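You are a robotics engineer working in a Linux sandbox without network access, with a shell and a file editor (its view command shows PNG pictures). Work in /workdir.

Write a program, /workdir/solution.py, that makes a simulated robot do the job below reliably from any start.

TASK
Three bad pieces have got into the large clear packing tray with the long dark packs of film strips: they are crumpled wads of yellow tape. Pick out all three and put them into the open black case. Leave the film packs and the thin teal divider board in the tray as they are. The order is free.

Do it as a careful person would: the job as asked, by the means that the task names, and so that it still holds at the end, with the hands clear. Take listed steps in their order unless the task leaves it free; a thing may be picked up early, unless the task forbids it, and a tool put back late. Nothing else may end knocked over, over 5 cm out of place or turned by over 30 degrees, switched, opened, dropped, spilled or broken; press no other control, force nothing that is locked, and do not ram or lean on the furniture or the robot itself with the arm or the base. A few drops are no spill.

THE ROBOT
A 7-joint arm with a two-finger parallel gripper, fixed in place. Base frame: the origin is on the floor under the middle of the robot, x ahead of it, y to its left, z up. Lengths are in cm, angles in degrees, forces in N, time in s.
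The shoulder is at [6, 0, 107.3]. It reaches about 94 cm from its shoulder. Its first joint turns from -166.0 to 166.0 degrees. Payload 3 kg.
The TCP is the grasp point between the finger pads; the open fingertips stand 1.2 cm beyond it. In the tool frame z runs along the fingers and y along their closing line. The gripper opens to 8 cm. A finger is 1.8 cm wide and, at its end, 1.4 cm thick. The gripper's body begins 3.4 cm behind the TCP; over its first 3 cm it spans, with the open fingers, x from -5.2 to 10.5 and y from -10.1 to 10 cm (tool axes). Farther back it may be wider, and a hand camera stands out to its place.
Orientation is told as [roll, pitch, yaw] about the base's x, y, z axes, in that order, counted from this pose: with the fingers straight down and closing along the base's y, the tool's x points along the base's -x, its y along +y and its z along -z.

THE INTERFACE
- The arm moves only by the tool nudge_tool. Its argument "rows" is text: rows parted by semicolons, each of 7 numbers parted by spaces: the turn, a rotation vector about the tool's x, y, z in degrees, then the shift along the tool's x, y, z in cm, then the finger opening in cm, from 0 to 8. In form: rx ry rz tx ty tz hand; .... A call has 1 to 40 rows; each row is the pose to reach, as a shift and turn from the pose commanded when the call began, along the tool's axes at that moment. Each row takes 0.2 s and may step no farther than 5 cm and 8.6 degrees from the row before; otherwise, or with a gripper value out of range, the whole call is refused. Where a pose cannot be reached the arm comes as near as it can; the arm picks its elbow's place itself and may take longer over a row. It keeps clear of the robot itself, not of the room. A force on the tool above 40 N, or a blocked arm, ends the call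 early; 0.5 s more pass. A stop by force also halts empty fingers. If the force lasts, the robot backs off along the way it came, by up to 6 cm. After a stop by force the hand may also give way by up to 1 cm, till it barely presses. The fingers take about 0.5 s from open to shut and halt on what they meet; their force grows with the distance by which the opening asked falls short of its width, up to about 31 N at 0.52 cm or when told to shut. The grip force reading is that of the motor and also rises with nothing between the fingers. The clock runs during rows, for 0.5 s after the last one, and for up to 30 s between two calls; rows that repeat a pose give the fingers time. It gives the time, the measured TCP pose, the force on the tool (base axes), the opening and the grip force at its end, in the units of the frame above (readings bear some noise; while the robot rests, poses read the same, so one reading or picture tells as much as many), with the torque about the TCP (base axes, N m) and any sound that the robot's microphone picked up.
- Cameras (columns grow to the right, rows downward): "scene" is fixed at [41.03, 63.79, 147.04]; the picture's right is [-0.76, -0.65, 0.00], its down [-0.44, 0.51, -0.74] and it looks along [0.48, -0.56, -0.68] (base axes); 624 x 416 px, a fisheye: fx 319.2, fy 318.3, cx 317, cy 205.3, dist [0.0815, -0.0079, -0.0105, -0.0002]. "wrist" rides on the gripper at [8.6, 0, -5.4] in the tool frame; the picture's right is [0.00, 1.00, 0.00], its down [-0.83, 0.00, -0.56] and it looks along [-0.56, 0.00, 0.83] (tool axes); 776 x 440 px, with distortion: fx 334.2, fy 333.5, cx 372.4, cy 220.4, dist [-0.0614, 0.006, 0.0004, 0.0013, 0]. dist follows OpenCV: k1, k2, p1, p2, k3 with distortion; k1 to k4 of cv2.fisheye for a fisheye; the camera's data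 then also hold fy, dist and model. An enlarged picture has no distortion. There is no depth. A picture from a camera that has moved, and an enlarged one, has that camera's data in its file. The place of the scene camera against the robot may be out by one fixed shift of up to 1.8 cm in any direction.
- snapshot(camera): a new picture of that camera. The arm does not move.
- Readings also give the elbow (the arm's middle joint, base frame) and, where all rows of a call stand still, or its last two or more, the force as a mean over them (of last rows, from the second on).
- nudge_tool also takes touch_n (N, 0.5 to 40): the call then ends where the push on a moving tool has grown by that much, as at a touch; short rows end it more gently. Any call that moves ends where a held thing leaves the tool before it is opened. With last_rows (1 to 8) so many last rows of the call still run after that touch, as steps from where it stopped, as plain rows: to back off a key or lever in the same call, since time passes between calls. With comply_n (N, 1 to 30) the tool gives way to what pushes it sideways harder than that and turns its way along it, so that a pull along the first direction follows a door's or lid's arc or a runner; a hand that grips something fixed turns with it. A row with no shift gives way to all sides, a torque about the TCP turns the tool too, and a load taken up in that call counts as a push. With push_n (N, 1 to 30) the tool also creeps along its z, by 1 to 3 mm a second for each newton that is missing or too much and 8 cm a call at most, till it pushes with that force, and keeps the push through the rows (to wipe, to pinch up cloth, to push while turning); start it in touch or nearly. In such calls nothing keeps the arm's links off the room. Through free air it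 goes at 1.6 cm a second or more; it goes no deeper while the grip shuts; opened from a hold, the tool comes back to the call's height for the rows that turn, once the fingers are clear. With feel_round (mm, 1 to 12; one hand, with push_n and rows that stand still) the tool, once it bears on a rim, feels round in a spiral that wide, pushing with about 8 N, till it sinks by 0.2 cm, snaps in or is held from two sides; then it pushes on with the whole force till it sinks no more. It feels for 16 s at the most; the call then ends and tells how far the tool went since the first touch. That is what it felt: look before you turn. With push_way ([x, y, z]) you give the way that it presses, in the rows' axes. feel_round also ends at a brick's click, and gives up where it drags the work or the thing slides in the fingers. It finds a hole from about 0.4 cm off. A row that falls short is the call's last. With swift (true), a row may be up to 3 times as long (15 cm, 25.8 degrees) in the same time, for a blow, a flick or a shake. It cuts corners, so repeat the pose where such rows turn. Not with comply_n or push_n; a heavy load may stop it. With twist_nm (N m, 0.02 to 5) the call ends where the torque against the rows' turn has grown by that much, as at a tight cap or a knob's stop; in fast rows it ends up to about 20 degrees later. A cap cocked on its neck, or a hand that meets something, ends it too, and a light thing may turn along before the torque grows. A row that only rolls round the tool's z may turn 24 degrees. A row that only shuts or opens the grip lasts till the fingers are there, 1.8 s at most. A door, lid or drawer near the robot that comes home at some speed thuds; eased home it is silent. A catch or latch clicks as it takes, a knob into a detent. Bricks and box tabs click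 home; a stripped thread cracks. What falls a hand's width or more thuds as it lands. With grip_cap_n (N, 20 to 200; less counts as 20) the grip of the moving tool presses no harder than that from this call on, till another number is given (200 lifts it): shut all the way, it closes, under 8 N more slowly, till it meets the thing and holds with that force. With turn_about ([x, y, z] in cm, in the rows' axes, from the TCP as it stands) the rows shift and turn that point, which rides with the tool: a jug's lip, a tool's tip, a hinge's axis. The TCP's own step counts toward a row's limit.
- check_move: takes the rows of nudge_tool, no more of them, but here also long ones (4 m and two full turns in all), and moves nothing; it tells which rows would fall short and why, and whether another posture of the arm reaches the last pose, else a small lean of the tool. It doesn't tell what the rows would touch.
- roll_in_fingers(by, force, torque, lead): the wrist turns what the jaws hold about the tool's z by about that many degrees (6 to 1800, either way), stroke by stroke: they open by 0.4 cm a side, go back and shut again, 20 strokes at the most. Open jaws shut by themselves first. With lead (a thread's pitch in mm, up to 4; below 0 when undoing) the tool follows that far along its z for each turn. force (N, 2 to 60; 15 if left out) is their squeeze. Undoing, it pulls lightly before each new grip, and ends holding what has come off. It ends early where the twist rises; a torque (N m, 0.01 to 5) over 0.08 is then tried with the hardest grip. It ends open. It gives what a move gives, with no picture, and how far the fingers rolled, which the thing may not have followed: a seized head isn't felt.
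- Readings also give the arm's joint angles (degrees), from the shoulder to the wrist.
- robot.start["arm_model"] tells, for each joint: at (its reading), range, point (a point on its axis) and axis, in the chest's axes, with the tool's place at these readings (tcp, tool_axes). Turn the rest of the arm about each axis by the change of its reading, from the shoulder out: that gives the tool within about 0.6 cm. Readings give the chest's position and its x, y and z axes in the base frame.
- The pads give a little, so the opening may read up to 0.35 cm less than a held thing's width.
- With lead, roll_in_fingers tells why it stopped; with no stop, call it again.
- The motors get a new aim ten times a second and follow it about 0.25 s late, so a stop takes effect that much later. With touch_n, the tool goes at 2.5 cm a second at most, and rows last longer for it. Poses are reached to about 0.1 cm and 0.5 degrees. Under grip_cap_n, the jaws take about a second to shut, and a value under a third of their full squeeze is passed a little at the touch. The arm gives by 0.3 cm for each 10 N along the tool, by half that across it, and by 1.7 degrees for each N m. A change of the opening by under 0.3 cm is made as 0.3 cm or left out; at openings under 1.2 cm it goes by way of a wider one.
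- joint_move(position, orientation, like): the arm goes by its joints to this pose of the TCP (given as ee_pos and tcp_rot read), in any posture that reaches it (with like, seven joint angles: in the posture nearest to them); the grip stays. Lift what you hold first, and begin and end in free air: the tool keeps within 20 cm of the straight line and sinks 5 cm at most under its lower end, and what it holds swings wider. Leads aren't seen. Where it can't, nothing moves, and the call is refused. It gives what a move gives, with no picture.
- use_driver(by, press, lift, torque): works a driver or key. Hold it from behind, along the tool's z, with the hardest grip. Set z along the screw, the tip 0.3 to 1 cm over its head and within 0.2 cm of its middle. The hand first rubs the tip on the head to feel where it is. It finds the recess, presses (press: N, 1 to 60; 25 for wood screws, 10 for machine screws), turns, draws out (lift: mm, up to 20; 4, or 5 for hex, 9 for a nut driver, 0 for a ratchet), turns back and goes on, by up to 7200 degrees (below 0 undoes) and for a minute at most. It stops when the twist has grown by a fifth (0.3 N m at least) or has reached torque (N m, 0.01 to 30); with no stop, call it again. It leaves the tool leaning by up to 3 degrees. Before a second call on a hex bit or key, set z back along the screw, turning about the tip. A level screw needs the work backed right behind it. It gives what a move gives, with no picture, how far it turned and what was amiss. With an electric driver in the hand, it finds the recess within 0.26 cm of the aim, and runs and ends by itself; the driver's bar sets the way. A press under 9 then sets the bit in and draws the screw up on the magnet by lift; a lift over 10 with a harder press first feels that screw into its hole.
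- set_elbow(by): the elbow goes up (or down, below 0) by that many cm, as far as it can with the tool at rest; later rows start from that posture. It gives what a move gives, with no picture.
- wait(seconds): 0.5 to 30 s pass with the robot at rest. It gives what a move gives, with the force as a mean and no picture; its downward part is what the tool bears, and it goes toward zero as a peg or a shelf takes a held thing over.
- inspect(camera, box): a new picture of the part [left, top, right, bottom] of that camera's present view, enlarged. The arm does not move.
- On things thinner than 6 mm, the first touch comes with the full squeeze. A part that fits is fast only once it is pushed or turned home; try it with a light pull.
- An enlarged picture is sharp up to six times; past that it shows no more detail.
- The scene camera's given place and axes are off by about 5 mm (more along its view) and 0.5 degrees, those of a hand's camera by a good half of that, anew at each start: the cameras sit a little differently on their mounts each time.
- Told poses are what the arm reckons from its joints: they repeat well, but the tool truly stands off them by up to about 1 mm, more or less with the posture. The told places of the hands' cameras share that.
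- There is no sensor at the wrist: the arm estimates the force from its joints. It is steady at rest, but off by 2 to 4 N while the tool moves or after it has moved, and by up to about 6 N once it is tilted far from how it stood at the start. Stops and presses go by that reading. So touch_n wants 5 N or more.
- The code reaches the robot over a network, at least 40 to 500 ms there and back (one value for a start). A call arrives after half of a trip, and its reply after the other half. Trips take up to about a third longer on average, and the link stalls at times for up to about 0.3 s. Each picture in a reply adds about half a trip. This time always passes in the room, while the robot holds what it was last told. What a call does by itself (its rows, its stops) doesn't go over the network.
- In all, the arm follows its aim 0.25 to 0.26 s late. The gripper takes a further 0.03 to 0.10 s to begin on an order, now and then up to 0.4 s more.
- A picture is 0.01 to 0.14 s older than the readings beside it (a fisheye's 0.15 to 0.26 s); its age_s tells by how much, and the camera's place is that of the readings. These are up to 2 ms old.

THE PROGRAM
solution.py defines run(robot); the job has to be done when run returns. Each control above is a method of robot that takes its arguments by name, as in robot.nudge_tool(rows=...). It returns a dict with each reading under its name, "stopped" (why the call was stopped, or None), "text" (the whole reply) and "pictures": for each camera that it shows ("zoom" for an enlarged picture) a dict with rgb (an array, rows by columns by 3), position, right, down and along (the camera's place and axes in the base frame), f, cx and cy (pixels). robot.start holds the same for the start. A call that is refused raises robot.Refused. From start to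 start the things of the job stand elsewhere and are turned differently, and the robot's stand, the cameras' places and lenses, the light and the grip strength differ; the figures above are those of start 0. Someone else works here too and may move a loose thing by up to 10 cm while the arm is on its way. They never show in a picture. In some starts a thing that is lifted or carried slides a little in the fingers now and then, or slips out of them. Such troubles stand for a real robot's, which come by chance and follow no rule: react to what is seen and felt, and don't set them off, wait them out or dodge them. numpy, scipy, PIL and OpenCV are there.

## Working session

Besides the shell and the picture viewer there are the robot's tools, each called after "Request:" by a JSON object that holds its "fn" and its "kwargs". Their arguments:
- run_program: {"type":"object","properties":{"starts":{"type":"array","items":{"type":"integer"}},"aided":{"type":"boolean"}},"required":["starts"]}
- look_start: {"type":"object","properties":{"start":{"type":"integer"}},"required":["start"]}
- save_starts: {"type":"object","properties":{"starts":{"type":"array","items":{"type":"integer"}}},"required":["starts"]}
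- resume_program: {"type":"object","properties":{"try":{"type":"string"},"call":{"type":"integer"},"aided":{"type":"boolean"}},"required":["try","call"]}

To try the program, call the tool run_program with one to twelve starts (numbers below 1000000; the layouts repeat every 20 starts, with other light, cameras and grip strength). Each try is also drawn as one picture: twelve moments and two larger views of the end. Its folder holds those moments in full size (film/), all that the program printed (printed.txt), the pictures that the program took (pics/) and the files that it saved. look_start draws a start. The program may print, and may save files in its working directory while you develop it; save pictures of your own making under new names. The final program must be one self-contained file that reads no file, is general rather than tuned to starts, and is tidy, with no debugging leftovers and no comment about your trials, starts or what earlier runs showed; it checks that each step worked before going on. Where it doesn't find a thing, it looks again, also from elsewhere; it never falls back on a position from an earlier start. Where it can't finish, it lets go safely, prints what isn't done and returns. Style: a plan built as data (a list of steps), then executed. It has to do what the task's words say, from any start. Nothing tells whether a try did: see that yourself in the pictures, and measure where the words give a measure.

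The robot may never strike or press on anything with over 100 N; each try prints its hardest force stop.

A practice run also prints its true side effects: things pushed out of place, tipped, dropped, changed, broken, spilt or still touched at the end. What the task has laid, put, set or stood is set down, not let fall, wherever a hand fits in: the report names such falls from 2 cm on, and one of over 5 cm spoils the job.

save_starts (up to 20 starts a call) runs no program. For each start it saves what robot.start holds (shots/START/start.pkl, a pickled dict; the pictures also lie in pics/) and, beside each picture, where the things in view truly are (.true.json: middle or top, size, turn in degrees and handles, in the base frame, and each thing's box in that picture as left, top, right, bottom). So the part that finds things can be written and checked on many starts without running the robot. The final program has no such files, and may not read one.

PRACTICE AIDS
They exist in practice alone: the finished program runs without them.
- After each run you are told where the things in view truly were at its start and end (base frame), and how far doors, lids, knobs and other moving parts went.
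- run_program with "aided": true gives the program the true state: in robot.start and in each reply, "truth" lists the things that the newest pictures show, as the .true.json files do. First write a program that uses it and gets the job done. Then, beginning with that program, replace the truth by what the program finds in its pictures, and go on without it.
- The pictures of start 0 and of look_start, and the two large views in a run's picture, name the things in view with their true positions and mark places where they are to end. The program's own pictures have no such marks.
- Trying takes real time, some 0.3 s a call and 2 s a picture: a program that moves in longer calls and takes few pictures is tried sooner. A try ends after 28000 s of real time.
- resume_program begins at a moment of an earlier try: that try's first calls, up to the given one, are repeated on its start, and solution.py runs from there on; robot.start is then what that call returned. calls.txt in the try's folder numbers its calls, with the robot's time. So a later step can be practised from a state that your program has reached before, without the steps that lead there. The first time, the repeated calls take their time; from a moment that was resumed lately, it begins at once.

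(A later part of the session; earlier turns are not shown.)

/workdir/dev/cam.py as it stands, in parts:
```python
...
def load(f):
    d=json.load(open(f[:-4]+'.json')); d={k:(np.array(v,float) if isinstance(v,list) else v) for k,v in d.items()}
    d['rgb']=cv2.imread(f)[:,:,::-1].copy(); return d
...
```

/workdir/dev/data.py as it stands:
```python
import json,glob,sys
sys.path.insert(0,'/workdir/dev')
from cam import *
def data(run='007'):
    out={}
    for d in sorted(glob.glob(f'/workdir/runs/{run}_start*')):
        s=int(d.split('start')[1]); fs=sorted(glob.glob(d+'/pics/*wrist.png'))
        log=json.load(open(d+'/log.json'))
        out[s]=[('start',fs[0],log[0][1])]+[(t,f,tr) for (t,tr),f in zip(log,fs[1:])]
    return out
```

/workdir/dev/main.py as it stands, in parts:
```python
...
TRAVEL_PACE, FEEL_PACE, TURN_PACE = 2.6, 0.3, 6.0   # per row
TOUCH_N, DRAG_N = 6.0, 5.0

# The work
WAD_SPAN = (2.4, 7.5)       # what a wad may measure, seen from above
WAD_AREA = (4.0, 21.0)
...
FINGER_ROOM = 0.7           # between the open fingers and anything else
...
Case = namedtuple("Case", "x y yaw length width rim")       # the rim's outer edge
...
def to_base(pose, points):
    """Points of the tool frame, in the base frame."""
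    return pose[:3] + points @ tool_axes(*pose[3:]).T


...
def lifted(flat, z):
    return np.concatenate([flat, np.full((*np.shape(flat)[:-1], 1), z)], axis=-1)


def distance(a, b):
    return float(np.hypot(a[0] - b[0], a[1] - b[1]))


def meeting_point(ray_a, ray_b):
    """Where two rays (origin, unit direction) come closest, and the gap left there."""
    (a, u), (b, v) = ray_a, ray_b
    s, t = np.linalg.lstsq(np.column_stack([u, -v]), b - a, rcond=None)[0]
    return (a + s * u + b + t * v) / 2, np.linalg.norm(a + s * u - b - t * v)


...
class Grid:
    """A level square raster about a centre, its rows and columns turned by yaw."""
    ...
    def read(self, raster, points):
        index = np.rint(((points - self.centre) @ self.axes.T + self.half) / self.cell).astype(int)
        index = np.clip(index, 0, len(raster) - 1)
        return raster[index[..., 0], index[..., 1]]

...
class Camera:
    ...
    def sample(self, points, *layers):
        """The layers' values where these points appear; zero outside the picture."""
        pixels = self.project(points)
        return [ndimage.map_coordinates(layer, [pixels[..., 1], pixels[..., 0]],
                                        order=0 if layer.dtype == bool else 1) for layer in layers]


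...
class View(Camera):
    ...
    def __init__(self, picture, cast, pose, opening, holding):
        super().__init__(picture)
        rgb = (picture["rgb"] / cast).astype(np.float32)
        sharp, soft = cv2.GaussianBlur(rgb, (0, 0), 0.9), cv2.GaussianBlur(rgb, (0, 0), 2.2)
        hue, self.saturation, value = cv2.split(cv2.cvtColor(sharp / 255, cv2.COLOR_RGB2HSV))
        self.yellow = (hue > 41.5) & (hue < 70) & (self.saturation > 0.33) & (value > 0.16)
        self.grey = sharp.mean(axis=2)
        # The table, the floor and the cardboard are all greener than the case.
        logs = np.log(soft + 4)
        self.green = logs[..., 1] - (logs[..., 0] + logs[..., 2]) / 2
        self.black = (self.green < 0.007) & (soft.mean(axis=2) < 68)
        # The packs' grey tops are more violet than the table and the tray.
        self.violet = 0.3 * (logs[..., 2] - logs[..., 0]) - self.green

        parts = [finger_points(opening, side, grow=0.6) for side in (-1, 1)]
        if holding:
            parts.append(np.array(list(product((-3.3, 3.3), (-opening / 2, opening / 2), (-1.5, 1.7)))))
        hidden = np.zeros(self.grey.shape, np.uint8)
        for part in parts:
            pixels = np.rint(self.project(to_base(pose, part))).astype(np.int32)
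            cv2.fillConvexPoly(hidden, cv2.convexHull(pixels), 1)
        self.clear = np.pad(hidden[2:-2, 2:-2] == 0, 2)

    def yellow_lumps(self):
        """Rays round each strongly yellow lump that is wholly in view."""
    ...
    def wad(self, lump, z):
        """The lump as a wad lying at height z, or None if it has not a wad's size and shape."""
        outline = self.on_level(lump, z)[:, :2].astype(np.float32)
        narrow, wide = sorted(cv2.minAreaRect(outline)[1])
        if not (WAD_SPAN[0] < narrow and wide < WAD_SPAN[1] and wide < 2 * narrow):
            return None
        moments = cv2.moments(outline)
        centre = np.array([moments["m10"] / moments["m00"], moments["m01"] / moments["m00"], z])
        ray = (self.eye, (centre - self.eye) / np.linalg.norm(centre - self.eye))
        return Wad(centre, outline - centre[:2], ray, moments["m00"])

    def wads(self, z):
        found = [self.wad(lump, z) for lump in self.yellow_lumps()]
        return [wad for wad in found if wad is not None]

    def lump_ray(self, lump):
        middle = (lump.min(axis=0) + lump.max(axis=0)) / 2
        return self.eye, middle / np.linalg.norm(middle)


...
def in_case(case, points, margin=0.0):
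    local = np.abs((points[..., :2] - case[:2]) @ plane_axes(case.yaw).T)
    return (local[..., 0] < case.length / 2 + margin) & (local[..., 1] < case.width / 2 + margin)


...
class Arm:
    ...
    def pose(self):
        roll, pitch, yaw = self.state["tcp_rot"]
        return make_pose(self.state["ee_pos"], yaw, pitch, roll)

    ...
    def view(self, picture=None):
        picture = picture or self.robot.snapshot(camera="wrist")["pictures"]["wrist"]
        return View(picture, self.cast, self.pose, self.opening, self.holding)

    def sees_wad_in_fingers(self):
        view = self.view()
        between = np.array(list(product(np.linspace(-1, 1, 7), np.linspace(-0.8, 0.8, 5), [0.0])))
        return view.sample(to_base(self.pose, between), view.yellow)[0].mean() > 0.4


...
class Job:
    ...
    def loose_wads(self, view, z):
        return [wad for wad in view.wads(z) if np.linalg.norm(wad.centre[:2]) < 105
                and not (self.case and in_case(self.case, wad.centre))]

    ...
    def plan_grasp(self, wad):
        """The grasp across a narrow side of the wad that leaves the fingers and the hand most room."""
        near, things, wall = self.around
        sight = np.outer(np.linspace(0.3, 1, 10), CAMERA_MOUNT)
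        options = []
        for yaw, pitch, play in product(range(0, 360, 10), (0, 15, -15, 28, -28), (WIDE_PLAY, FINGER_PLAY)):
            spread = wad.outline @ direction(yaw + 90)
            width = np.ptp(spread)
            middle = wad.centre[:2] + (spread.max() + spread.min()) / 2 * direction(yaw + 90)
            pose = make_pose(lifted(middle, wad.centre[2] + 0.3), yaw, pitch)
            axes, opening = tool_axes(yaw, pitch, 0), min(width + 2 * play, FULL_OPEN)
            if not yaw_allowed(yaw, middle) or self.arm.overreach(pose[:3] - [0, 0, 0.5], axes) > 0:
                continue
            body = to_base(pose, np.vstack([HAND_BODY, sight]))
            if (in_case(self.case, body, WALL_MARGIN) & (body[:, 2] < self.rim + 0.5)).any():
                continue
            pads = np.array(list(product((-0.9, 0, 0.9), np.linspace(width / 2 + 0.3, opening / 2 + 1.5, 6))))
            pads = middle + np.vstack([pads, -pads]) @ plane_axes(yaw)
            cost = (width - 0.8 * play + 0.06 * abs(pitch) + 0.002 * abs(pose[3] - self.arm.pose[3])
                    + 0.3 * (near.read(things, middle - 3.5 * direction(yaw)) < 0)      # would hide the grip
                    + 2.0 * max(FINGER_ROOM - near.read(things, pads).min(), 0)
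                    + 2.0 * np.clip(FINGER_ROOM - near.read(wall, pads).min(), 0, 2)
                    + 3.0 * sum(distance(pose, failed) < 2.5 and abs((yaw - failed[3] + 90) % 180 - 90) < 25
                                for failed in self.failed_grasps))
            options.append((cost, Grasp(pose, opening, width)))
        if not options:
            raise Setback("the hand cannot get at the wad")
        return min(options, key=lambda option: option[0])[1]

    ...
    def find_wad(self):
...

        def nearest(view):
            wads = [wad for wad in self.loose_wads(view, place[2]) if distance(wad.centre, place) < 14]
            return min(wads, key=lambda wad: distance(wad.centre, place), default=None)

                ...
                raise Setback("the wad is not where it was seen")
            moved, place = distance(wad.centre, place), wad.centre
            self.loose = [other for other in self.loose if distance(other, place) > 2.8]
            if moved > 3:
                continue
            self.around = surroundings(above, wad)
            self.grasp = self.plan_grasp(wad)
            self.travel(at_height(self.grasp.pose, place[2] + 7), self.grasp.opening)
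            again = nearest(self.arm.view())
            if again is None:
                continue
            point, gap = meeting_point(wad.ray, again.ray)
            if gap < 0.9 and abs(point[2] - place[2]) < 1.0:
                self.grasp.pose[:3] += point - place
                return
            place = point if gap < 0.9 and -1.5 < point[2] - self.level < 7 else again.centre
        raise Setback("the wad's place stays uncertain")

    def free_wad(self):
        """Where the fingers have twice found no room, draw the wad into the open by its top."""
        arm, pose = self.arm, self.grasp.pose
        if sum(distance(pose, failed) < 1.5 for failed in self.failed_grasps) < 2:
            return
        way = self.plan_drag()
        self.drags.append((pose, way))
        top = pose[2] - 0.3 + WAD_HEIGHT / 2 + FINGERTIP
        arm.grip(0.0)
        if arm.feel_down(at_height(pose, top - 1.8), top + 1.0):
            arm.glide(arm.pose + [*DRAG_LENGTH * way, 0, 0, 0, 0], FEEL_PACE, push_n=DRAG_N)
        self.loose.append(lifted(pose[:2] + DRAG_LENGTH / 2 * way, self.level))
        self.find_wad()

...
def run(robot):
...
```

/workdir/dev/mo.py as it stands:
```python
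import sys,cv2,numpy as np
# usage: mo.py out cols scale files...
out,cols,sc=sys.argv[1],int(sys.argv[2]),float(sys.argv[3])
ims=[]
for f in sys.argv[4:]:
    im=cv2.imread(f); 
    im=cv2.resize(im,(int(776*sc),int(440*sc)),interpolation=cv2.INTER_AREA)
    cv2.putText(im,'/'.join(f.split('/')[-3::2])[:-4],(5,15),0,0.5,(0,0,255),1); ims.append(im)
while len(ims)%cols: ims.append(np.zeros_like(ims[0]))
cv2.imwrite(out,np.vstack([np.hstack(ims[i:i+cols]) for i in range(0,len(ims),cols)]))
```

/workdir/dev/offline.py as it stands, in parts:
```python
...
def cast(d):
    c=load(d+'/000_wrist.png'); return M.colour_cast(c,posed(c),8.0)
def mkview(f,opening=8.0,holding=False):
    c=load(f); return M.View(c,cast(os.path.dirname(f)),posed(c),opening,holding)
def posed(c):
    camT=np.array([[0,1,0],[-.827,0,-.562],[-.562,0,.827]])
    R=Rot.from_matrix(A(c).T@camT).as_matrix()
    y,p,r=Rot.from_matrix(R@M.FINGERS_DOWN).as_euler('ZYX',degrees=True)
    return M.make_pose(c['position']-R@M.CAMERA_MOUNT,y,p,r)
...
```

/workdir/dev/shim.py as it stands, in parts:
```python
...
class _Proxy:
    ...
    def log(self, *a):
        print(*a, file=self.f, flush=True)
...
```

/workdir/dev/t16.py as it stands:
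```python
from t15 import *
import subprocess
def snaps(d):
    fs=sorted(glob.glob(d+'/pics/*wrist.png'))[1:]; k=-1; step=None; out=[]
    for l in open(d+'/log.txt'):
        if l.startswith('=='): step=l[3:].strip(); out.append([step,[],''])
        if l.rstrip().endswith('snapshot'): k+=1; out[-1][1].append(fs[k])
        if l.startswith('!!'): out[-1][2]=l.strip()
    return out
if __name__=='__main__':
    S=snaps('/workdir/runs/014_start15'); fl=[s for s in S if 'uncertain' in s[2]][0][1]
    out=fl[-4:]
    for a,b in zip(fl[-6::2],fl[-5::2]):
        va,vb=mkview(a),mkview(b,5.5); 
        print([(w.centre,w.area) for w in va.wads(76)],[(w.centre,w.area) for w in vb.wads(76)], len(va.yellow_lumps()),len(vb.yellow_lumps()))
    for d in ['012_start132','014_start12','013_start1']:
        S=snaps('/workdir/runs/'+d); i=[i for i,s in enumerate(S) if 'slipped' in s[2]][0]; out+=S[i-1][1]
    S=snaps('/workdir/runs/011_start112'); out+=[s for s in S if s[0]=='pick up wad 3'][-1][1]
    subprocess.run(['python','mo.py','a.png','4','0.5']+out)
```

View /workdir/dev/a.png

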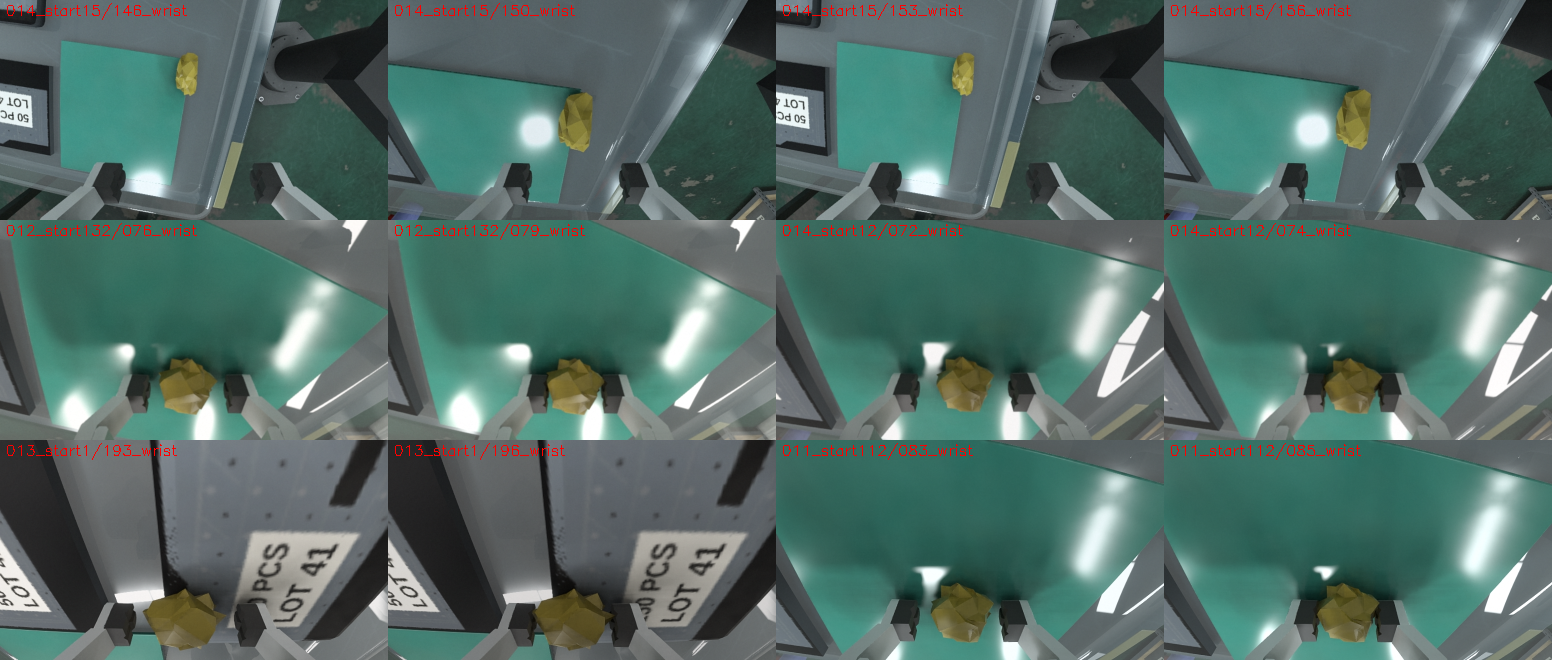

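```bash
cd /workdir/dev; python - <<'E'
s=open('main.py').read()
def rep(a,b):
    global s
    assert s.count(a)==1,(s.count(a),a)
    s=s.replace(a,b)
rep("WAD_SPAN = (2.4, 7.5) ","WAD_SPAN = (1.9, 7.5) ")
rep("        if not (WAD_SPAN[0] < narrow and wide < WAD_SPAN[1] and wide < 2 * narrow):\n            return None\n        moments = cv2.moments(outline)\n",
"        moments = cv2.moments(outline)\n        if not (WAD_SPAN[0] < narrow and wide < min(WAD_SPAN[1], 2.7 * narrow) and moments[\"m00\"] > WAD_AREA[0]):\n            return None\n")
rep("np.clip(FINGER_ROOM - near.read(wall, pads).min(), 0, 2)","np.clip(FINGER_ROOM - near.read(wall, pads).min(), 0, 3.5)")
rep("FEEL_PACE, push_n=DRAG_N)","FEEL_PACE, push_n=DRAG_N, touch_n=JAM_N)")
rep("TOUCH_N, DRAG_N = 6.0, 5.0","TOUCH_N, DRAG_N, JAM_N = 6.0, 5.0, 15.0")
open('main.py','w').write(s)
E
cat t6.py; python t6.py 010 011 012 2>&1 | tail -50 | cut -c1-200
```

```text
from offline import *
import re
from itertools import product
# replay perception on all pictures of whole tries
for d in sorted(sum([glob.glob(f'/workdir/runs/{r}_start*') for r in sys.argv[1:]],[])):
    fs=sorted(glob.glob(d+'/pics/*wrist.png'))[1:]
    ws=[];w=8;case=None
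    for l in open(d+'/log.txt'):
        m=re.search(r' w ([\d.]+) F',l)
        if m: w=float(m[1])
        if l.rstrip().endswith('snapshot'): ws.append(w)
        m=re.search(r'case (\[.*?\])',l)
        if m: case=M.Case(*eval(m[1]))
    n=[];fits=[];bet=[];oe=[];ar=[]
    for f,w in zip(fs,ws):
        v=mkview(f,w,w<4.5); n.append(len(v.wads(76.2)))
        if v.eye[2]<84:
            b=np.array(list(product(np.linspace(-1,1,7),np.linspace(-.8,.8,5),[0.]))); bet.append(int(9.9*v.sample(M.to_base(posed(load(f)),b),v.yellow)[0].mean()))
        if M.distance(v.eye,case)<7 and v.eye[2]>100:
            o=M.case_outline(v,case[:2],case.rim); g=o and M.fit_rim(v,o,True); oe.append(max(abs(o.length-19),abs(o.width-14)))
            job=M.Job.__new__(M.Job); job.case=g; job.level=case.rim-5.9; job.loose=[]; job.locate_case=lambda:v; job.arm=type('A',(),{'holding':False})
            if g: job.inspect_case()
            fits.append(str(job.counted) if g else 'N')
    print(d[-3:],''.join(map(str,n)),'count',''.join(fits),'between',''.join(map(str,bet)),'outl %.1f'%max(oe))
101 32000021333001110121100332 count 0000123 between 998 outl 0.3
102 320000210011111101231100332 count 00001123 between 989 outl 0.6
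103 32000022001110121100332 count 0000123 between 999 outl 0.3
104 33000021001110121100312 count 0000123 between 989 outl 0.6
105 33000000021001110121100322 count 0000000123 between 999 outl 0.5
106 33000021001110121100332 count 0000123 between 999 outl 0.5
107 33000021001110121101132 count 0000123 between 999 outl 0.6
108 330000210011111101221101312 count 00001123 between 999 outl 0.5
109 33000021001110121011100112 count 0000123 between 998 outl 0.6
110 33000022001110121100312 count 0000123 between 998 outl 0.6
111 33000020310001110012311000332 count 0000123 between 999999 outl 0.6
112 2003000022000111000211001321 count 0000123 between 999999 outl 0.3
113 3300002100011100121102311000322 count 00001223 between 9998099 outl 0.6
114 330000210000011100021111000332 count 00000123 between 899988 outl 0.6
115 33000021000111001211000322 count 0000123 between 999999 outl 0.3
116 330000210001110012110221102211000332 count 000012223 between 99999699 outl 0.5
117 33000022000111001211000312 count 0000123 between 999898 outl 0.6
118 3300002100011100121102232110223211022321100022322 count 000012222222N3 between 999997977 outl 0.6
119 32000021002201011101321001211000322 count 000001123 between 09999988 outl 0.6
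120 3300002100011100121100121322 count 00001223 between 999999 outl 0.4
121 330000210001111100121102311023321100222332 count 00001222223 between 99997689 outl 0.2
122 31000021000111001211002311110223211123321100233211000332 count 00001222222223 between 999977869899 outl 0.6
123 33000021000111001211000332 count 0000123 between 999888 outl 0.1
124 33000022000111001211000321 count 0000123 between 989998 outl 0.4
125 3300002202101100013210011121100121311 count 000000112N3 between 799999 outl 0.5
126 31000022000111001211000322 count 0000123 between 999999 outl 0.2
127 33000011000111001211000332 count 0000123 between 999999 outl 0.6
128 3300002100220101110012211001332 count 00000123 between 0999999 outl 0.3
129 3300002100011100121100121312 count 00001223 between 999987 outl 0.6
130 32000021232000111001211001332 count 0000123 between 999999 outl 0.3
131 33000021000111001211001112 count 0000123 between 999999 outl 0.3
132 33000021000111001211002131121311213112131121311 count 00001222222 between 998966 outl 0.3
133 33000021000111001211001322 count 0000123 between 999977 outl 0.6
134 33000022000111001211000322 count 0000123 between 999999 outl 0.6
```

```bash
cd /workdir/dev; cat > t17.py <<'E'
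from offline import *
import re
n=0
for d in sorted(glob.glob('/workdir/runs/01[012]_start*')):
    txt=open(d+'/log.txt').read()
    cases=[M.Case(*eval(m)) for m in re.findall(r'case (\[.*?\])',txt)]
    for f in sorted(glob.glob(d+'/pics/*wrist.png')):
        c=load(f)
        if c['position'][2]<105: continue
        v=mkview(f)
        for w in v.wads(76):
            n+=1
            if not any(M.in_case(k,w.centre,1) for k in cases) and not (28<w.centre[0]<67 and 18<w.centre[1]<64): print(f,w.centre,w.area)
print(n)
E
python t17.py; cat main.py shim2.py shim.py > ../solution.py
```

```text
617
```

Request:
{"fn": "run_program", "kwargs": {"starts": [12,15,10,16,17,18,19,20], "aided": true}}

```text
start 12: the program ran to its end; ended at 246 s after 146 calls; force stops 0; side effects: none; picture: runs/015_start12/film.png
truly, at the start (base frame, cm): wad of used tape middle [50.9, 33.9, 76.2], turned -45.0 degrees; storage case middle [84.1, 14.9, 78.3], turned 45.0 degrees; wad of used tape middle [43.9, 50.8, 76.3], turned -45.0 degrees; wad of used tape middle [61.5, 36.1, 76.1], turned -45.0 degrees; divider board middle [43.6, 52.5, 75.0], turned -59.0 degrees
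truly, at the end (base frame, cm): wad of used tape middle [86.5, 19.7, 76.2], turned 130.0 degrees; storage case middle [84.1, 14.9, 78.3], turned 45.0 degrees; wad of used tape middle [80.0, 16.4, 76.0], turned 164.0 degrees; wad of used tape middle [86.0, 10.6, 76.0], turned 54.0 degrees; divider board middle [43.6, 52.5, 75.0], turned -59.0 degrees
TEST drop (14, -2.2, 5.5) [75.1 41. ]
carry wad 1 to the case: test
TEST drop (2.3, -1.2, 4.5) [64.4 36.2]
carry wad 2 to the case: test
TEST drop (-19, 14, 5.5) [38.4 39.2]
carry wad 3 to the case: test
Done: 3 wads are in the case.

start 15: the program ran to its end; ended at 241 s after 153 calls; force stops 0; side effects: none; picture: runs/015_start15/film.png
truly, at the start (base frame, cm): wad of used tape middle [47.4, 30.4, 76.2], turned -45.0 degrees; storage case middle [80.6, 11.3, 78.3], turned 45.0 degrees; wad of used tape middle [40.4, 47.3, 76.3], turned -45.0 degrees; wad of used tape middle [58.0, 32.5, 76.1], turned -45.0 degrees
truly, at the end (base frame, cm): wad of used tape middle [79.0, 7.5, 76.2], turned -52.0 degrees; storage case middle [80.6, 11.3, 78.3], turned 45.0 degrees; wad of used tape middle [86.0, 12.8, 76.0], turned 89.0 degrees; divider board middle [40.1, 49.0, 75.0], turned -59.0 degrees
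TEST drop None [72.6 18.8]
carry wad 1 to the case: test
TEST drop (2.3, -1.2, 4.5) [60.8 32.8]
carry wad 2 to the case: test
pick up wad 3: the fingers did not get down beside the wad
TEST drop (-19, 14, 5.5) [34.8 35.7]
carry wad 3 to the case: test
Done: 3 wads are in the case.

start 10: the program ran to its end; ended at 523 s after 346 calls; force stops 0; side effects: none; picture: runs/015_start10/film.png
truly, at the start (base frame, cm): wad of used tape middle [47.4, 23.3, 76.2], turned -45.0 degrees; storage case middle [80.6, 4.2, 78.3], turned 45.0 degrees; wad of used tape middle [40.4, 40.2, 76.3], turned -45.0 degrees; wad of used tape middle [58.0, 25.5, 76.1], turned -45.0 degrees; divider board middle [40.1, 41.9, 75.0], turned -59.0 degrees
truly, at the end (base frame, cm): wad of used tape middle [70.9, 30.5, 78.9], turned -46.0 degrees; storage case middle [80.6, 4.2, 78.3], turned 45.0 degrees; thick film pack middle [79.0, 43.6, 76.2]; packing tray middle [64.3, 46.4, 76.2], turned -62.0 degrees; thin film pack middle [68.5, 59.6, 75.3], its own corners [[52.3, 41.9, 75.3], [91.9, 65.3, 75.3], [84.8, 77.3, 75.3], [45.2, 54.0, 75.3]], 100% lying open; divider board middle [40.1, 41.9, 75.0], turned -59.0 degrees
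TEST drop (14, -2.2, 5.5) [71.2 30.1]
carry wad 1 to the case: test
TEST drop None [61.9 19.1]
carry wad 2 to the case: test
find wad 3: the wad's place stays uncertain
find wad 3: the wad's place stays uncertain
find wad 3: the wad's place stays uncertain
find wad 3: the wad's place stays uncertain
find wad 3: the wad's place stays uncertain
find wad 3: the wad's place stays uncertain
find wad 3: the wad's place stays uncertain
Not done: could not find wad 3; 2 of 3 wads were seen in the case.

start 16: the program ran to its end; ended at 254 s after 152 calls; force stops 0; side effects: none; picture: runs/015_start16/film.png
truly, at the start (base frame, cm): wad of used tape middle [50.9, 33.9, 76.2], turned -45.0 degrees; storage case middle [84.1, 14.8, 78.3], turned 45.0 degrees; wad of used tape middle [43.9, 50.8, 76.3], turned -45.0 degrees; wad of used tape middle [61.5, 36.1, 76.1], turned -45.0 degrees
truly, at the end (base frame, cm): wad of used tape middle [85.7, 19.2, 76.2], turned 135.0 degrees; storage case middle [84.1, 14.8, 78.3], turned 45.0 degrees; wad of used tape middle [80.3, 14.5, 76.0], turned 149.0 degrees; wad of used tape middle [84.0, 9.9, 76.0], turned -57.0 degrees; divider board middle [43.6, 52.5, 75.0], turned -59.0 degrees
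TEST drop (9, 11, 5.5) [64.  49.7]
carry wad 1 to the case: test
TEST drop (-18.0, -0.5, 5.5) [45.9 26.6]
carry wad 2 to the case: test
TEST drop None [71.4 37.1]
carry wad 3 to the case: test
Done: 3 wads are in the case.

start 17: the program ran to its end; ended at 587 s after 313 calls; force stops 0; side effects: none; picture: runs/015_start17/film.png
truly, at the start (base frame, cm): wad of used tape middle [47.4, 30.4, 76.2], turned -45.0 degrees; storage case middle [80.6, 11.3, 78.3], turned 45.0 degrees; wad of used tape middle [40.4, 47.3, 76.3], turned -45.0 degrees; wad of used tape middle [58.0, 32.6, 76.1], turned -45.0 degrees
truly, at the end (base frame, cm): wad of used tape middle [79.2, 6.5, 76.2], turned -45.0 degrees; storage case middle [80.6, 11.4, 78.3], turned 45.0 degrees; wad of used tape middle [65.6, 34.0, 77.0], turned -132.0 degrees; packing tray middle [64.3, 53.5, 76.2], turned -61.0 degrees; thick film pack middle [78.9, 50.9, 76.2]; divider board middle [40.1, 49.0, 75.0], turned -59.0 degrees; thin film pack middle [68.5, 66.7, 75.3], its own corners [[52.3, 49.0, 75.3], [91.9, 72.4, 75.3], [84.8, 84.5, 75.3], [45.1, 61.1, 75.3]], 100% lying open
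TEST drop (12, -7.2, 4.5) [71.7 32.2]
carry wad 1 to the case: test
pick up wad 2: the wad is not between the fingers
TEST drop None [62.8 24.1]
carry wad 2 to the case: test
pick up wad 3: the wad is not between the fingers
pick up wad 3: the wad is not between the fingers
TEST drop (9, -2.6, 5.5) [66.8 34.8]
carry wad 3 to the case: test
pick up wad 3: the fingers did not get down beside the wad
pick up wad 3: the wad is not between the fingers
pick up wad 3: the fingers did not get down beside the wad
pick up wad 3: the fingers did not get down beside the wad
pick up wad 3: the fingers did not get down beside the wad
Not done: could not pick up wad 3; 2 of 3 wads were seen in the case.

start 18: the program ran to its end; ended at 385 s after 187 calls; force stops 0; side effects: none; picture: runs/015_start18/film.png
truly, at the start (base frame, cm): wad of used tape middle [47.4, 30.4, 76.2], turned -45.0 degrees; storage case middle [80.6, 11.3, 78.3], turned 45.0 degrees; wad of used tape middle [40.4, 47.3, 76.3], turned -45.0 degrees; wad of used tape middle [58.0, 32.5, 76.1], turned -45.0 degrees; divider board middle [40.1, 49.0, 75.0], turned -59.0 degrees
truly, at the end (base frame, cm): wad of used tape middle [79.1, 6.8, 76.2], turned -41.0 degrees; storage case middle [80.6, 11.3, 78.3], turned 45.0 degrees; wad of used tape middle [85.4, 12.6, 76.0], turned -27.0 degrees; divider board middle [40.1, 49.0, 75.0], turned -59.0 degrees
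TEST drop (12, -7.2, 4.5) [72.  31.9]
carry wad 1 to the case: test
TEST drop (-18.0, -0.5, 5.5) [42.5 23.3]
carry wad 2 to the case: test
pick up wad 3: the wad is not between the fingers
pick up wad 3: the wad is not between the fingers
TEST drop (-18.0, -0.5, 5.5) [42.5 23.3]
carry wad 3 to the case: test
Done: 3 wads are in the case.

start 19: the program ran to its end; ended at 584 s after 366 calls; force stops 0; side effects: none; picture: runs/015_start19/film.png
truly, at the start (base frame, cm): wad of used tape middle [47.4, 30.4, 76.2], turned -45.0 degrees; storage case middle [80.6, 11.3, 78.3], turned 45.0 degrees; wad of used tape middle [40.4, 47.3, 76.3], turned -45.0 degrees; wad of used tape middle [58.0, 32.6, 76.1], turned -45.0 degrees; divider board middle [40.0, 49.0, 75.0], turned -59.0 degrees
truly, at the end (base frame, cm): storage case middle [80.6, 11.3, 78.3], turned 45.0 degrees; wad of used tape middle [71.0, 32.8, 75.6], turned -121.0 degrees; wad of used tape middle [84.9, 12.4, 76.1], turned -118.0 degrees; thick film pack middle [79.0, 50.7, 76.2]; packing tray middle [64.3, 53.5, 76.2], turned -61.0 degrees; thin film pack middle [68.5, 66.7, 75.3], its own corners [[52.3, 49.0, 75.3], [91.9, 72.4, 75.3], [84.8, 84.5, 75.3], [45.1, 61.1, 75.3]], 100% lying open; divider board middle [40.0, 49.0, 75.0], turned -59.0 degrees
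TEST drop (-3, -7.0, 5.5) [58.4 24.9]
carry wad 1 to the case: test
TEST drop (-18.0, -0.5, 5.5) [42.1 23.3]
carry wad 2 to the case: test
TEST drop (12, -7.2, 4.5) [71.6 32. ]
carry wad 3 to the case: test
find wad 3: the wad's place stays uncertain
find wad 3: the wad's place stays uncertain
find wad 3: the wad's place stays uncertain
find wad 3: the wad's place stays uncertain
find wad 3: the wad's place stays uncertain
find wad 3: the wad's place stays uncertain
find wad 3: the wad's place stays uncertain
Not done: could not find wad 3; 2 of 3 wads were seen in the case.

start 20: the program ran to its end; ended at 268 s after 140 calls; force stops 0; side effects: none; picture: runs/015_start20/film.png
truly, at the start (base frame, cm): wad of used tape middle [47.4, 37.4, 76.2], turned -45.0 degrees; storage case middle [80.6, 18.4, 78.3], turned 45.0 degrees; wad of used tape middle [40.4, 54.3, 76.3], turned -45.0 degrees; wad of used tape middle [58.0, 39.6, 76.1], turned -45.0 degrees; divider board middle [40.1, 56.0, 75.0], turned -59.0 degrees
truly, at the end (base frame, cm): wad of used tape middle [79.3, 13.5, 76.2], turned -43.0 degrees; storage case middle [80.6, 18.4, 78.3], turned 45.0 degrees; wad of used tape middle [84.9, 19.2, 76.0], turned -141.0 degrees; wad of used tape middle [82.0, 23.3, 76.1], turned 144.0 degrees; divider board middle [40.1, 56.1, 75.0], turned -60.0 degrees
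TEST drop (-19, 14, 5.5) [34.4 42.8]
carry wad 1 to the case: test
TEST drop (-3, -7.0, 5.5) [58.6 32.2]
carry wad 2 to the case: test
TEST drop None [64.5 26.3]
carry wad 3 to the case: test
Done: 3 wads are in the case.
```

```bash
cd /workdir/dev; cat > t18.py <<'E'
from t16 import *
out=[]
for s in (10,19):
    S=snaps(f'/workdir/runs/015_start{s}'); fl=[s for s in S if 'uncertain' in s[2]][1][1]
    print(s,len(fl)); out+=fl[-4:]
    for f in fl[-8:]:
        v=mkview(f,5.0 if load(f)['position'][2]<95 else 8); print(f[-13:-10],v.eye,[(w.centre,round(w.area,1)) for w in v.wads(76)],len(v.yellow_lumps()))
for s in (17,18):
    S=snaps(f'/workdir/runs/015_start{s}')
    for i,x in enumerate(S):
        if 'not between' in x[2]: out+=[S[i-2][1][-1],x[1][0]]
subprocess.run(['python','mo.py','a.png','4','0.5']+out)
E
python t18.py
```

```text
10 12
175 [70.98 30.29 98.75] [(array([70.94, 30.56, 76.  ]), 21.3)] 1
178 [66.63 37.97 88.17] [] 1
181 [70.96 30.52 98.71] [(array([70.94, 30.54, 76.  ]), 21.4)] 1
184 [66.77 37.89 88.1 ] [] 1
188 [70.93 30.61 98.61] [(array([70.94, 30.54, 76.  ]), 21.4)] 1
191 [66.63 37.93 88.05] [] 1
194 [70.96 30.51 98.74] [(array([70.96, 30.52, 76.  ]), 21.4)] 1
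198 [66.7  37.97 88.27] [] 1
19 12
197 [70.97 32.82 98.86] [(array([71.04, 32.87, 76.  ]), 8.3)] 1
200 [66.69 40.48 88.14] [] 1
203 [71.02 32.95 98.86] [(array([71.06, 32.9 , 76.  ]), 8.3)] 1
206 [66.74 40.68 88.22] [] 1
210 [70.97 33.03 98.67] [(array([71.06, 32.86, 76.  ]), 8.2)] 1
213 [66.75 40.49 88.35] [] 1
216 [70.94 33.04 98.91] [(array([71.06, 32.9 , 76.  ]), 8.2)] 1
219 [66.79 40.47 88.18] [] 1
```

View /workdir/dev/a.png

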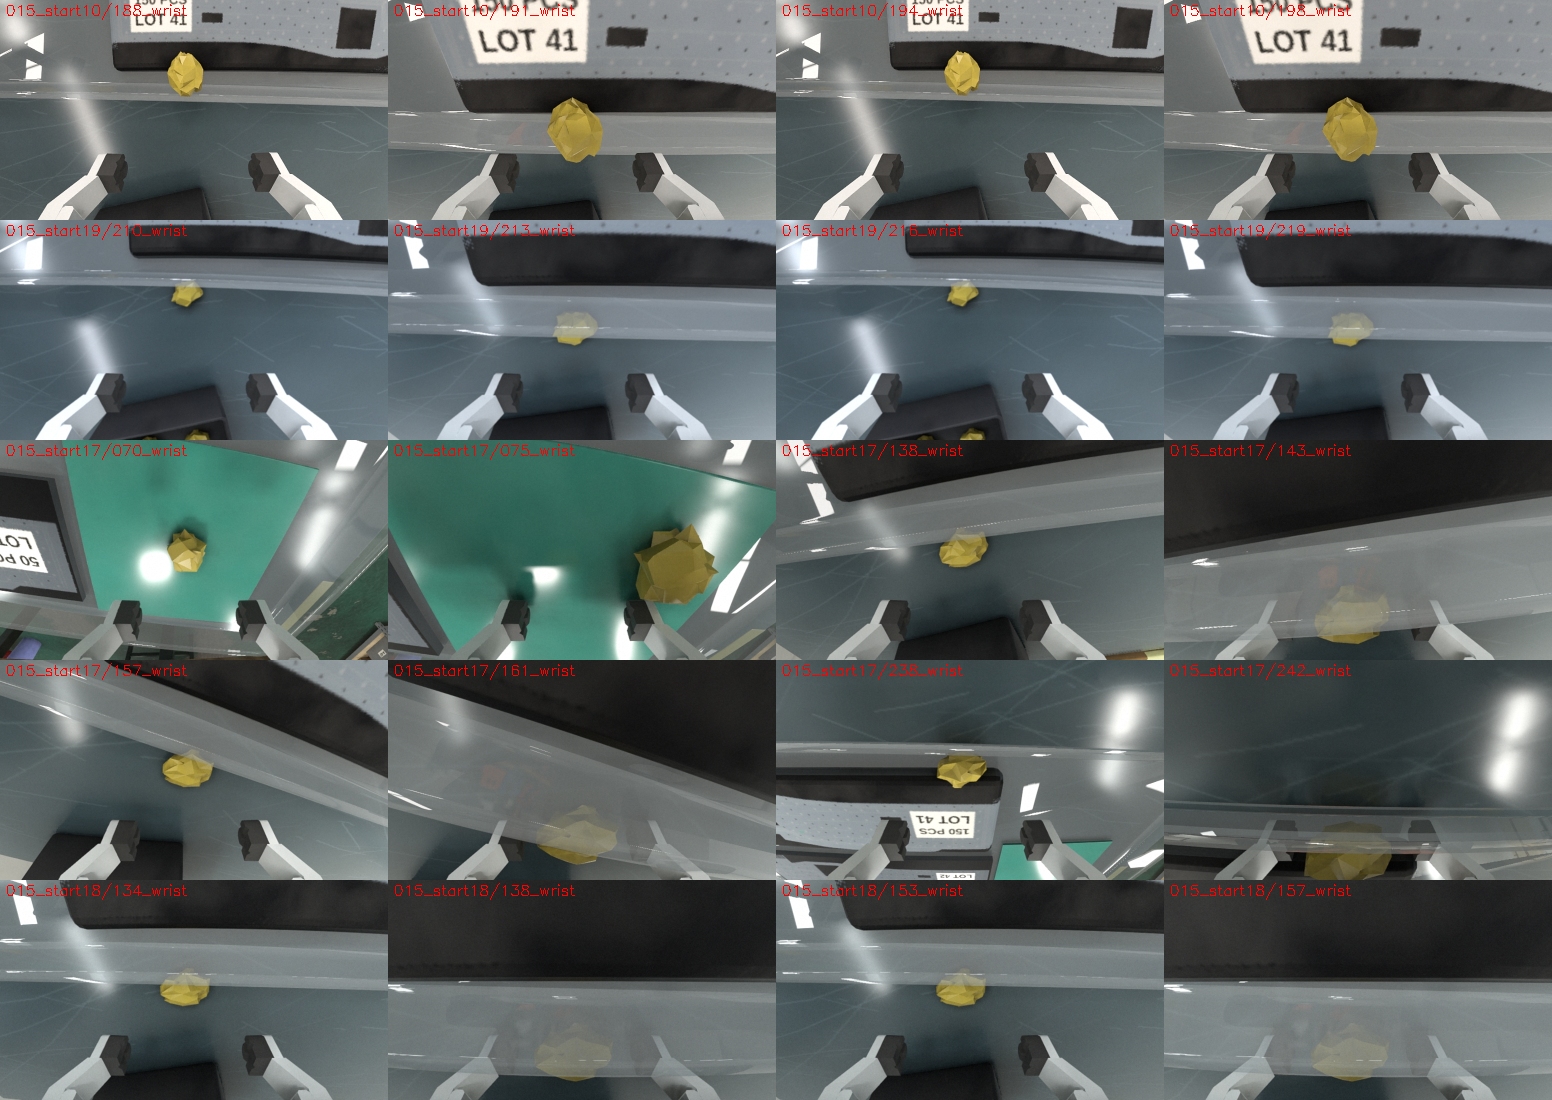

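```bash
cd /workdir/dev; cat > t19.py <<'E'
from t16 import *
rows=[]
for d in sorted(glob.glob('/workdir/runs/01[2345]_start*')):
    S=snaps(d)
    for x in S:
        if x[0].startswith('pick') and x[1]:
            f=x[1][0]; c=load(f); v=mkview(f,6); pose=posed(c)
            rgb=cv2.GaussianBlur((c['rgb']/cast(os.path.dirname(f))).astype(np.float32),(0,0),.9); h,s,val=cv2.split(cv2.cvtColor(rgb/255,cv2.COLOR_RGB2HSV))
            pts=pose[:3]+M.lifted(np.array(list(product(np.linspace(-.9,.9,7),repeat=2))),0)
            H,Sa,V,Y=v.sample(pts,h,s,val,v.yellow)
            pale=(H>41.5)&(H<80)&(Sa>.12)
            if 'between' in x[2] or Y.mean()<.6: print(f[14:-10],'hue %.0f sat %.2f val %.2f yellow %.2f pale %.2f'%(np.median(H),np.median(Sa),np.median(V),Y.mean(),pale.mean()),x[2][12:40])
E
python t19.py
```

```text
012_start128/pics/025 hue 192 sat 0.02 val 0.51 yellow 0.00 pale 0.00 the wad is not between the f
013_start0/pics/093 hue 335 sat 0.03 val 0.29 yellow 0.00 pale 0.00 the wad is not between the f
014_start10/pics/140 hue 47 sat 0.18 val 0.43 yellow 0.33 pale 0.80 the wad is not between the f
014_start15/pics/025 hue 203 sat 0.03 val 0.46 yellow 0.00 pale 0.00 the wad is not between the f
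015_start17/pics/075 hue 168 sat 0.46 val 0.52 yellow 0.00 pale 0.00 the wad is not between the f
015_start17/pics/143 hue 47 sat 0.15 val 0.57 yellow 0.02 pale 0.98 the wad is not between the f
015_start17/pics/161 hue 46 sat 0.18 val 0.52 yellow 0.08 pale 1.00 the wad is not between the f
015_start17/pics/242 hue 50 sat 0.14 val 0.40 yellow 0.02 pale 0.49 the wad is not between the f
015_start18/pics/138 hue 47 sat 0.11 val 0.48 yellow 0.00 pale 0.39 the wad is not between the f
015_start18/pics/157 hue 46 sat 0.11 val 0.54 yellow 0.00 pale 0.37 the wad is not between the f
```

```bash
cd /workdir/dev; python - <<'E'
s=open('main.py').read()
def rep(a,b):
    global s
    assert s.count(a)==1,(s.count(a),a)
    s=s.replace(a,b)
rep('''        self.yellow = (hue > 41.5) & (hue < 70) & (self.saturation > 0.33) & (value > 0.16)
''','''        # A wad behind the tray's clear wall is only tinged with yellow.
        self.tinged = (hue > 41.5) & (hue < 70) & (self.saturation > 0.08)
        self.yellow = self.tinged & (self.saturation > 0.33) & (value > 0.16)
''')
rep('''    def lump_ray(self, lump):''','''    def shows_wad_at(self, point):
        patch = lifted(Grid(point, 0.9, 0.3).points, point[2])
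        return self.sample(patch, self.tinged)[0].mean() > 0.4

    def lump_ray(self, lump):''')
rep('''        view = self.view()
        between = np.array(list(product(np.linspace(-1, 1, 7), np.linspace(-0.8, 0.8, 5), [0.0])))
        return view.sample(to_base(self.pose, between), view.yellow)[0].mean() > 0.4
''','''        return self.view().shows_wad_at(self.pose)
''')
rep('''        def nearest(view):
            wads = [wad for wad in self.loose_wads(view, place[2]) if distance(wad.centre, place) < 14]
''','''        def nearest(view, higher=0.0):
            wads = [wad for wad in self.loose_wads(view, place[2] + higher) if distance(wad.centre, place) < 14]
''')
rep('''            again = nearest(self.arm.view())
            if again is None:
                continue
            point, gap = meeting_point(wad.ray, again.ray)
            if gap < 0.9 and abs(point[2] - place[2]) < 1.0:
                self.grasp.pose[:3] += point - place
                return
            place = point if gap < 0.9 and -1.5 < point[2] - self.level < 7 else again.centre
''','''            close = self.arm.view()
            sightings = [meeting_point(wad.ray, close.centre_ray(lump, place[2])) for lump in close.yellow_lumps()]
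            points = [point for point, gap in sightings if gap < 0.9 and -1.5 < point[2] - self.level < 7]
            point = min(points, key=lambda point: abs(point[2] - place[2]), default=None)
            if point is None:
                if close.shows_wad_at(place):
                    return
            elif abs(point[2] - place[2]) < 1.0:
                self.grasp.pose[:3] += point - place
                return
            else:
                place = point
''') if False else None
rep('''            again = nearest(self.arm.view())
            if again is None:
                continue
''','''            close = self.arm.view()
            again = nearest(close) or nearest(close, higher=3.0)    # it may lie on a pack
            if again is None and close.shows_wad_at(place):
                return
            if again is None:
                continue
''')
rep('''-1.5 < point[2] - self.level < 7 else again.centre''','''-1.5 < point[2] - self.level < 7 else lifted(again.centre[:2], self.level)''')
open('main.py','w').write(s)
E
sed -n '/def find_wad/,/def pick_up/p' main.py
```

```text
    def find_wad(self):
        """End with the open fingers just above the next wad, seen there a moment ago."""
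        if not self.loose:
            for view in self.sweep(STATIONS):
                self.note_wads(view)
                if self.loose:
                    break
            else:
                raise Setback("no further wad is in sight")
        self.loose.sort(key=lambda place: distance(place, self.case))
        place = self.loose.pop(0)

        def nearest(view, higher=0.0):
            wads = [wad for wad in self.loose_wads(view, place[2] + higher) if distance(wad.centre, place) < 14]
            return min(wads, key=lambda wad: distance(wad.centre, place), default=None)

        for _ in range(5):
            above = self.look_down(place, self.level, [self.arm.pose[3]])
            wad = nearest(above)
            if wad is None:
                raise Setback("the wad is not where it was seen")
            moved, place = distance(wad.centre, place), wad.centre
            self.loose = [other for other in self.loose if distance(other, place) > 2.8]
            if moved > 3:
                continue
            self.around = surroundings(above, wad)
            self.grasp = self.plan_grasp(wad)
            self.travel(at_height(self.grasp.pose, place[2] + 7), self.grasp.opening)
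            close = self.arm.view()
            again = nearest(close) or nearest(close, higher=3.0)    # it may lie on a pack
            if again is None and close.shows_wad_at(place):
                return
            if again is None:
                continue
            point, gap = meeting_point(wad.ray, again.ray)
            if gap < 0.9 and abs(point[2] - place[2]) < 1.0:
                self.grasp.pose[:3] += point - place
                return
            place = point if gap < 0.9 and -1.5 < point[2] - self.level < 7 else lifted(again.centre[:2], self.level)
        raise Setback("the wad's place stays uncertain")

    def free_wad(self):
        """Where the fingers have twice found no room, draw the wad into the open by its top."""
        arm, pose = self.arm, self.grasp.pose
        if sum(distance(pose, failed) < 1.5 for failed in self.failed_grasps) < 2:
            return
        way = self.plan_drag()
        self.drags.append((pose, way))
        top = pose[2] - 0.3 + WAD_HEIGHT / 2 + FINGERTIP
        arm.grip(0.0)
        if arm.feel_down(at_height(pose, top - 1.8), top + 1.0):
            arm.glide(arm.pose + [*DRAG_LENGTH * way, 0, 0, 0, 0], FEEL_PACE, push_n=DRAG_N, touch_n=JAM_N)
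        self.loose.append(lifted(pose[:2] + DRAG_LENGTH / 2 * way, self.level))
        self.find_wad()

    def pick_up(self):
```

```bash
cd /workdir/dev; python - <<'E'
s=open('main.py').read()
def rep(a,b):
    global s
    assert s.count(a)==1,(s.count(a),a)
    s=s.replace(a,b)
rep('''            if again is None and close.shows_wad_at(place):
                return
            if again is None:
                continue
''','''            if again is None:
                if close.shows_wad_at(place):
                    return
                self.failed_grasps.append(self.grasp.pose)
                continue
''')
rep('''            place = point if gap < 0.9 and -1.5 < point[2] - self.level < 7 else lifted(again.centre[:2], self.level)
''','''            unmoved = gap < 0.9 and -1.5 < point[2] - self.level < 7
            place = point if unmoved else lifted(again.centre[:2], self.level)
''')
rep('''
    def sees_wad_in_fingers(self):
        return self.view().shows_wad_at(self.pose)
''','''
    def sees_wad_in_fingers(self):
        return self.view().shows_wad_at(self.pose[:3])
''')
open('main.py','w').write(s)
E
cat > t20.py <<'E'
from t16 import *
vals=[]
for d in sorted(glob.glob('/workdir/runs/01[2345]_start*')):
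    for x in snaps(d):
        if x[0].startswith('pick'):
          for f in x[1]:
            c=load(f); v=mkview(f,6); p=posed(c)[:3]
            m=v.sample(M.lifted(M.Grid(p,.9,.3).points,p[2]),v.tinged)[0].mean(); vals.append(m)
            if m<.8: print(f[14:-10],round(m,2),x[2][12:40])
print(len(vals))
E
python t20.py; cat main.py shim2.py shim.py > ../solution.py
```

```text
012_start128/pics/025 0.0 the wad is not between the f
013_start0/pics/093 0.0 the wad is not between the f
013_start4/pics/154 0.69 the wad slipped out of the f
013_start4/pics/157 0.67 the wad slipped out of the f
014_start12/pics/135 0.69 the wad slipped out of the f
014_start15/pics/025 0.0 the wad is not between the f
015_start17/pics/075 0.0 the wad is not between the f
015_start17/pics/242 0.61 the wad is not between the f
360
```

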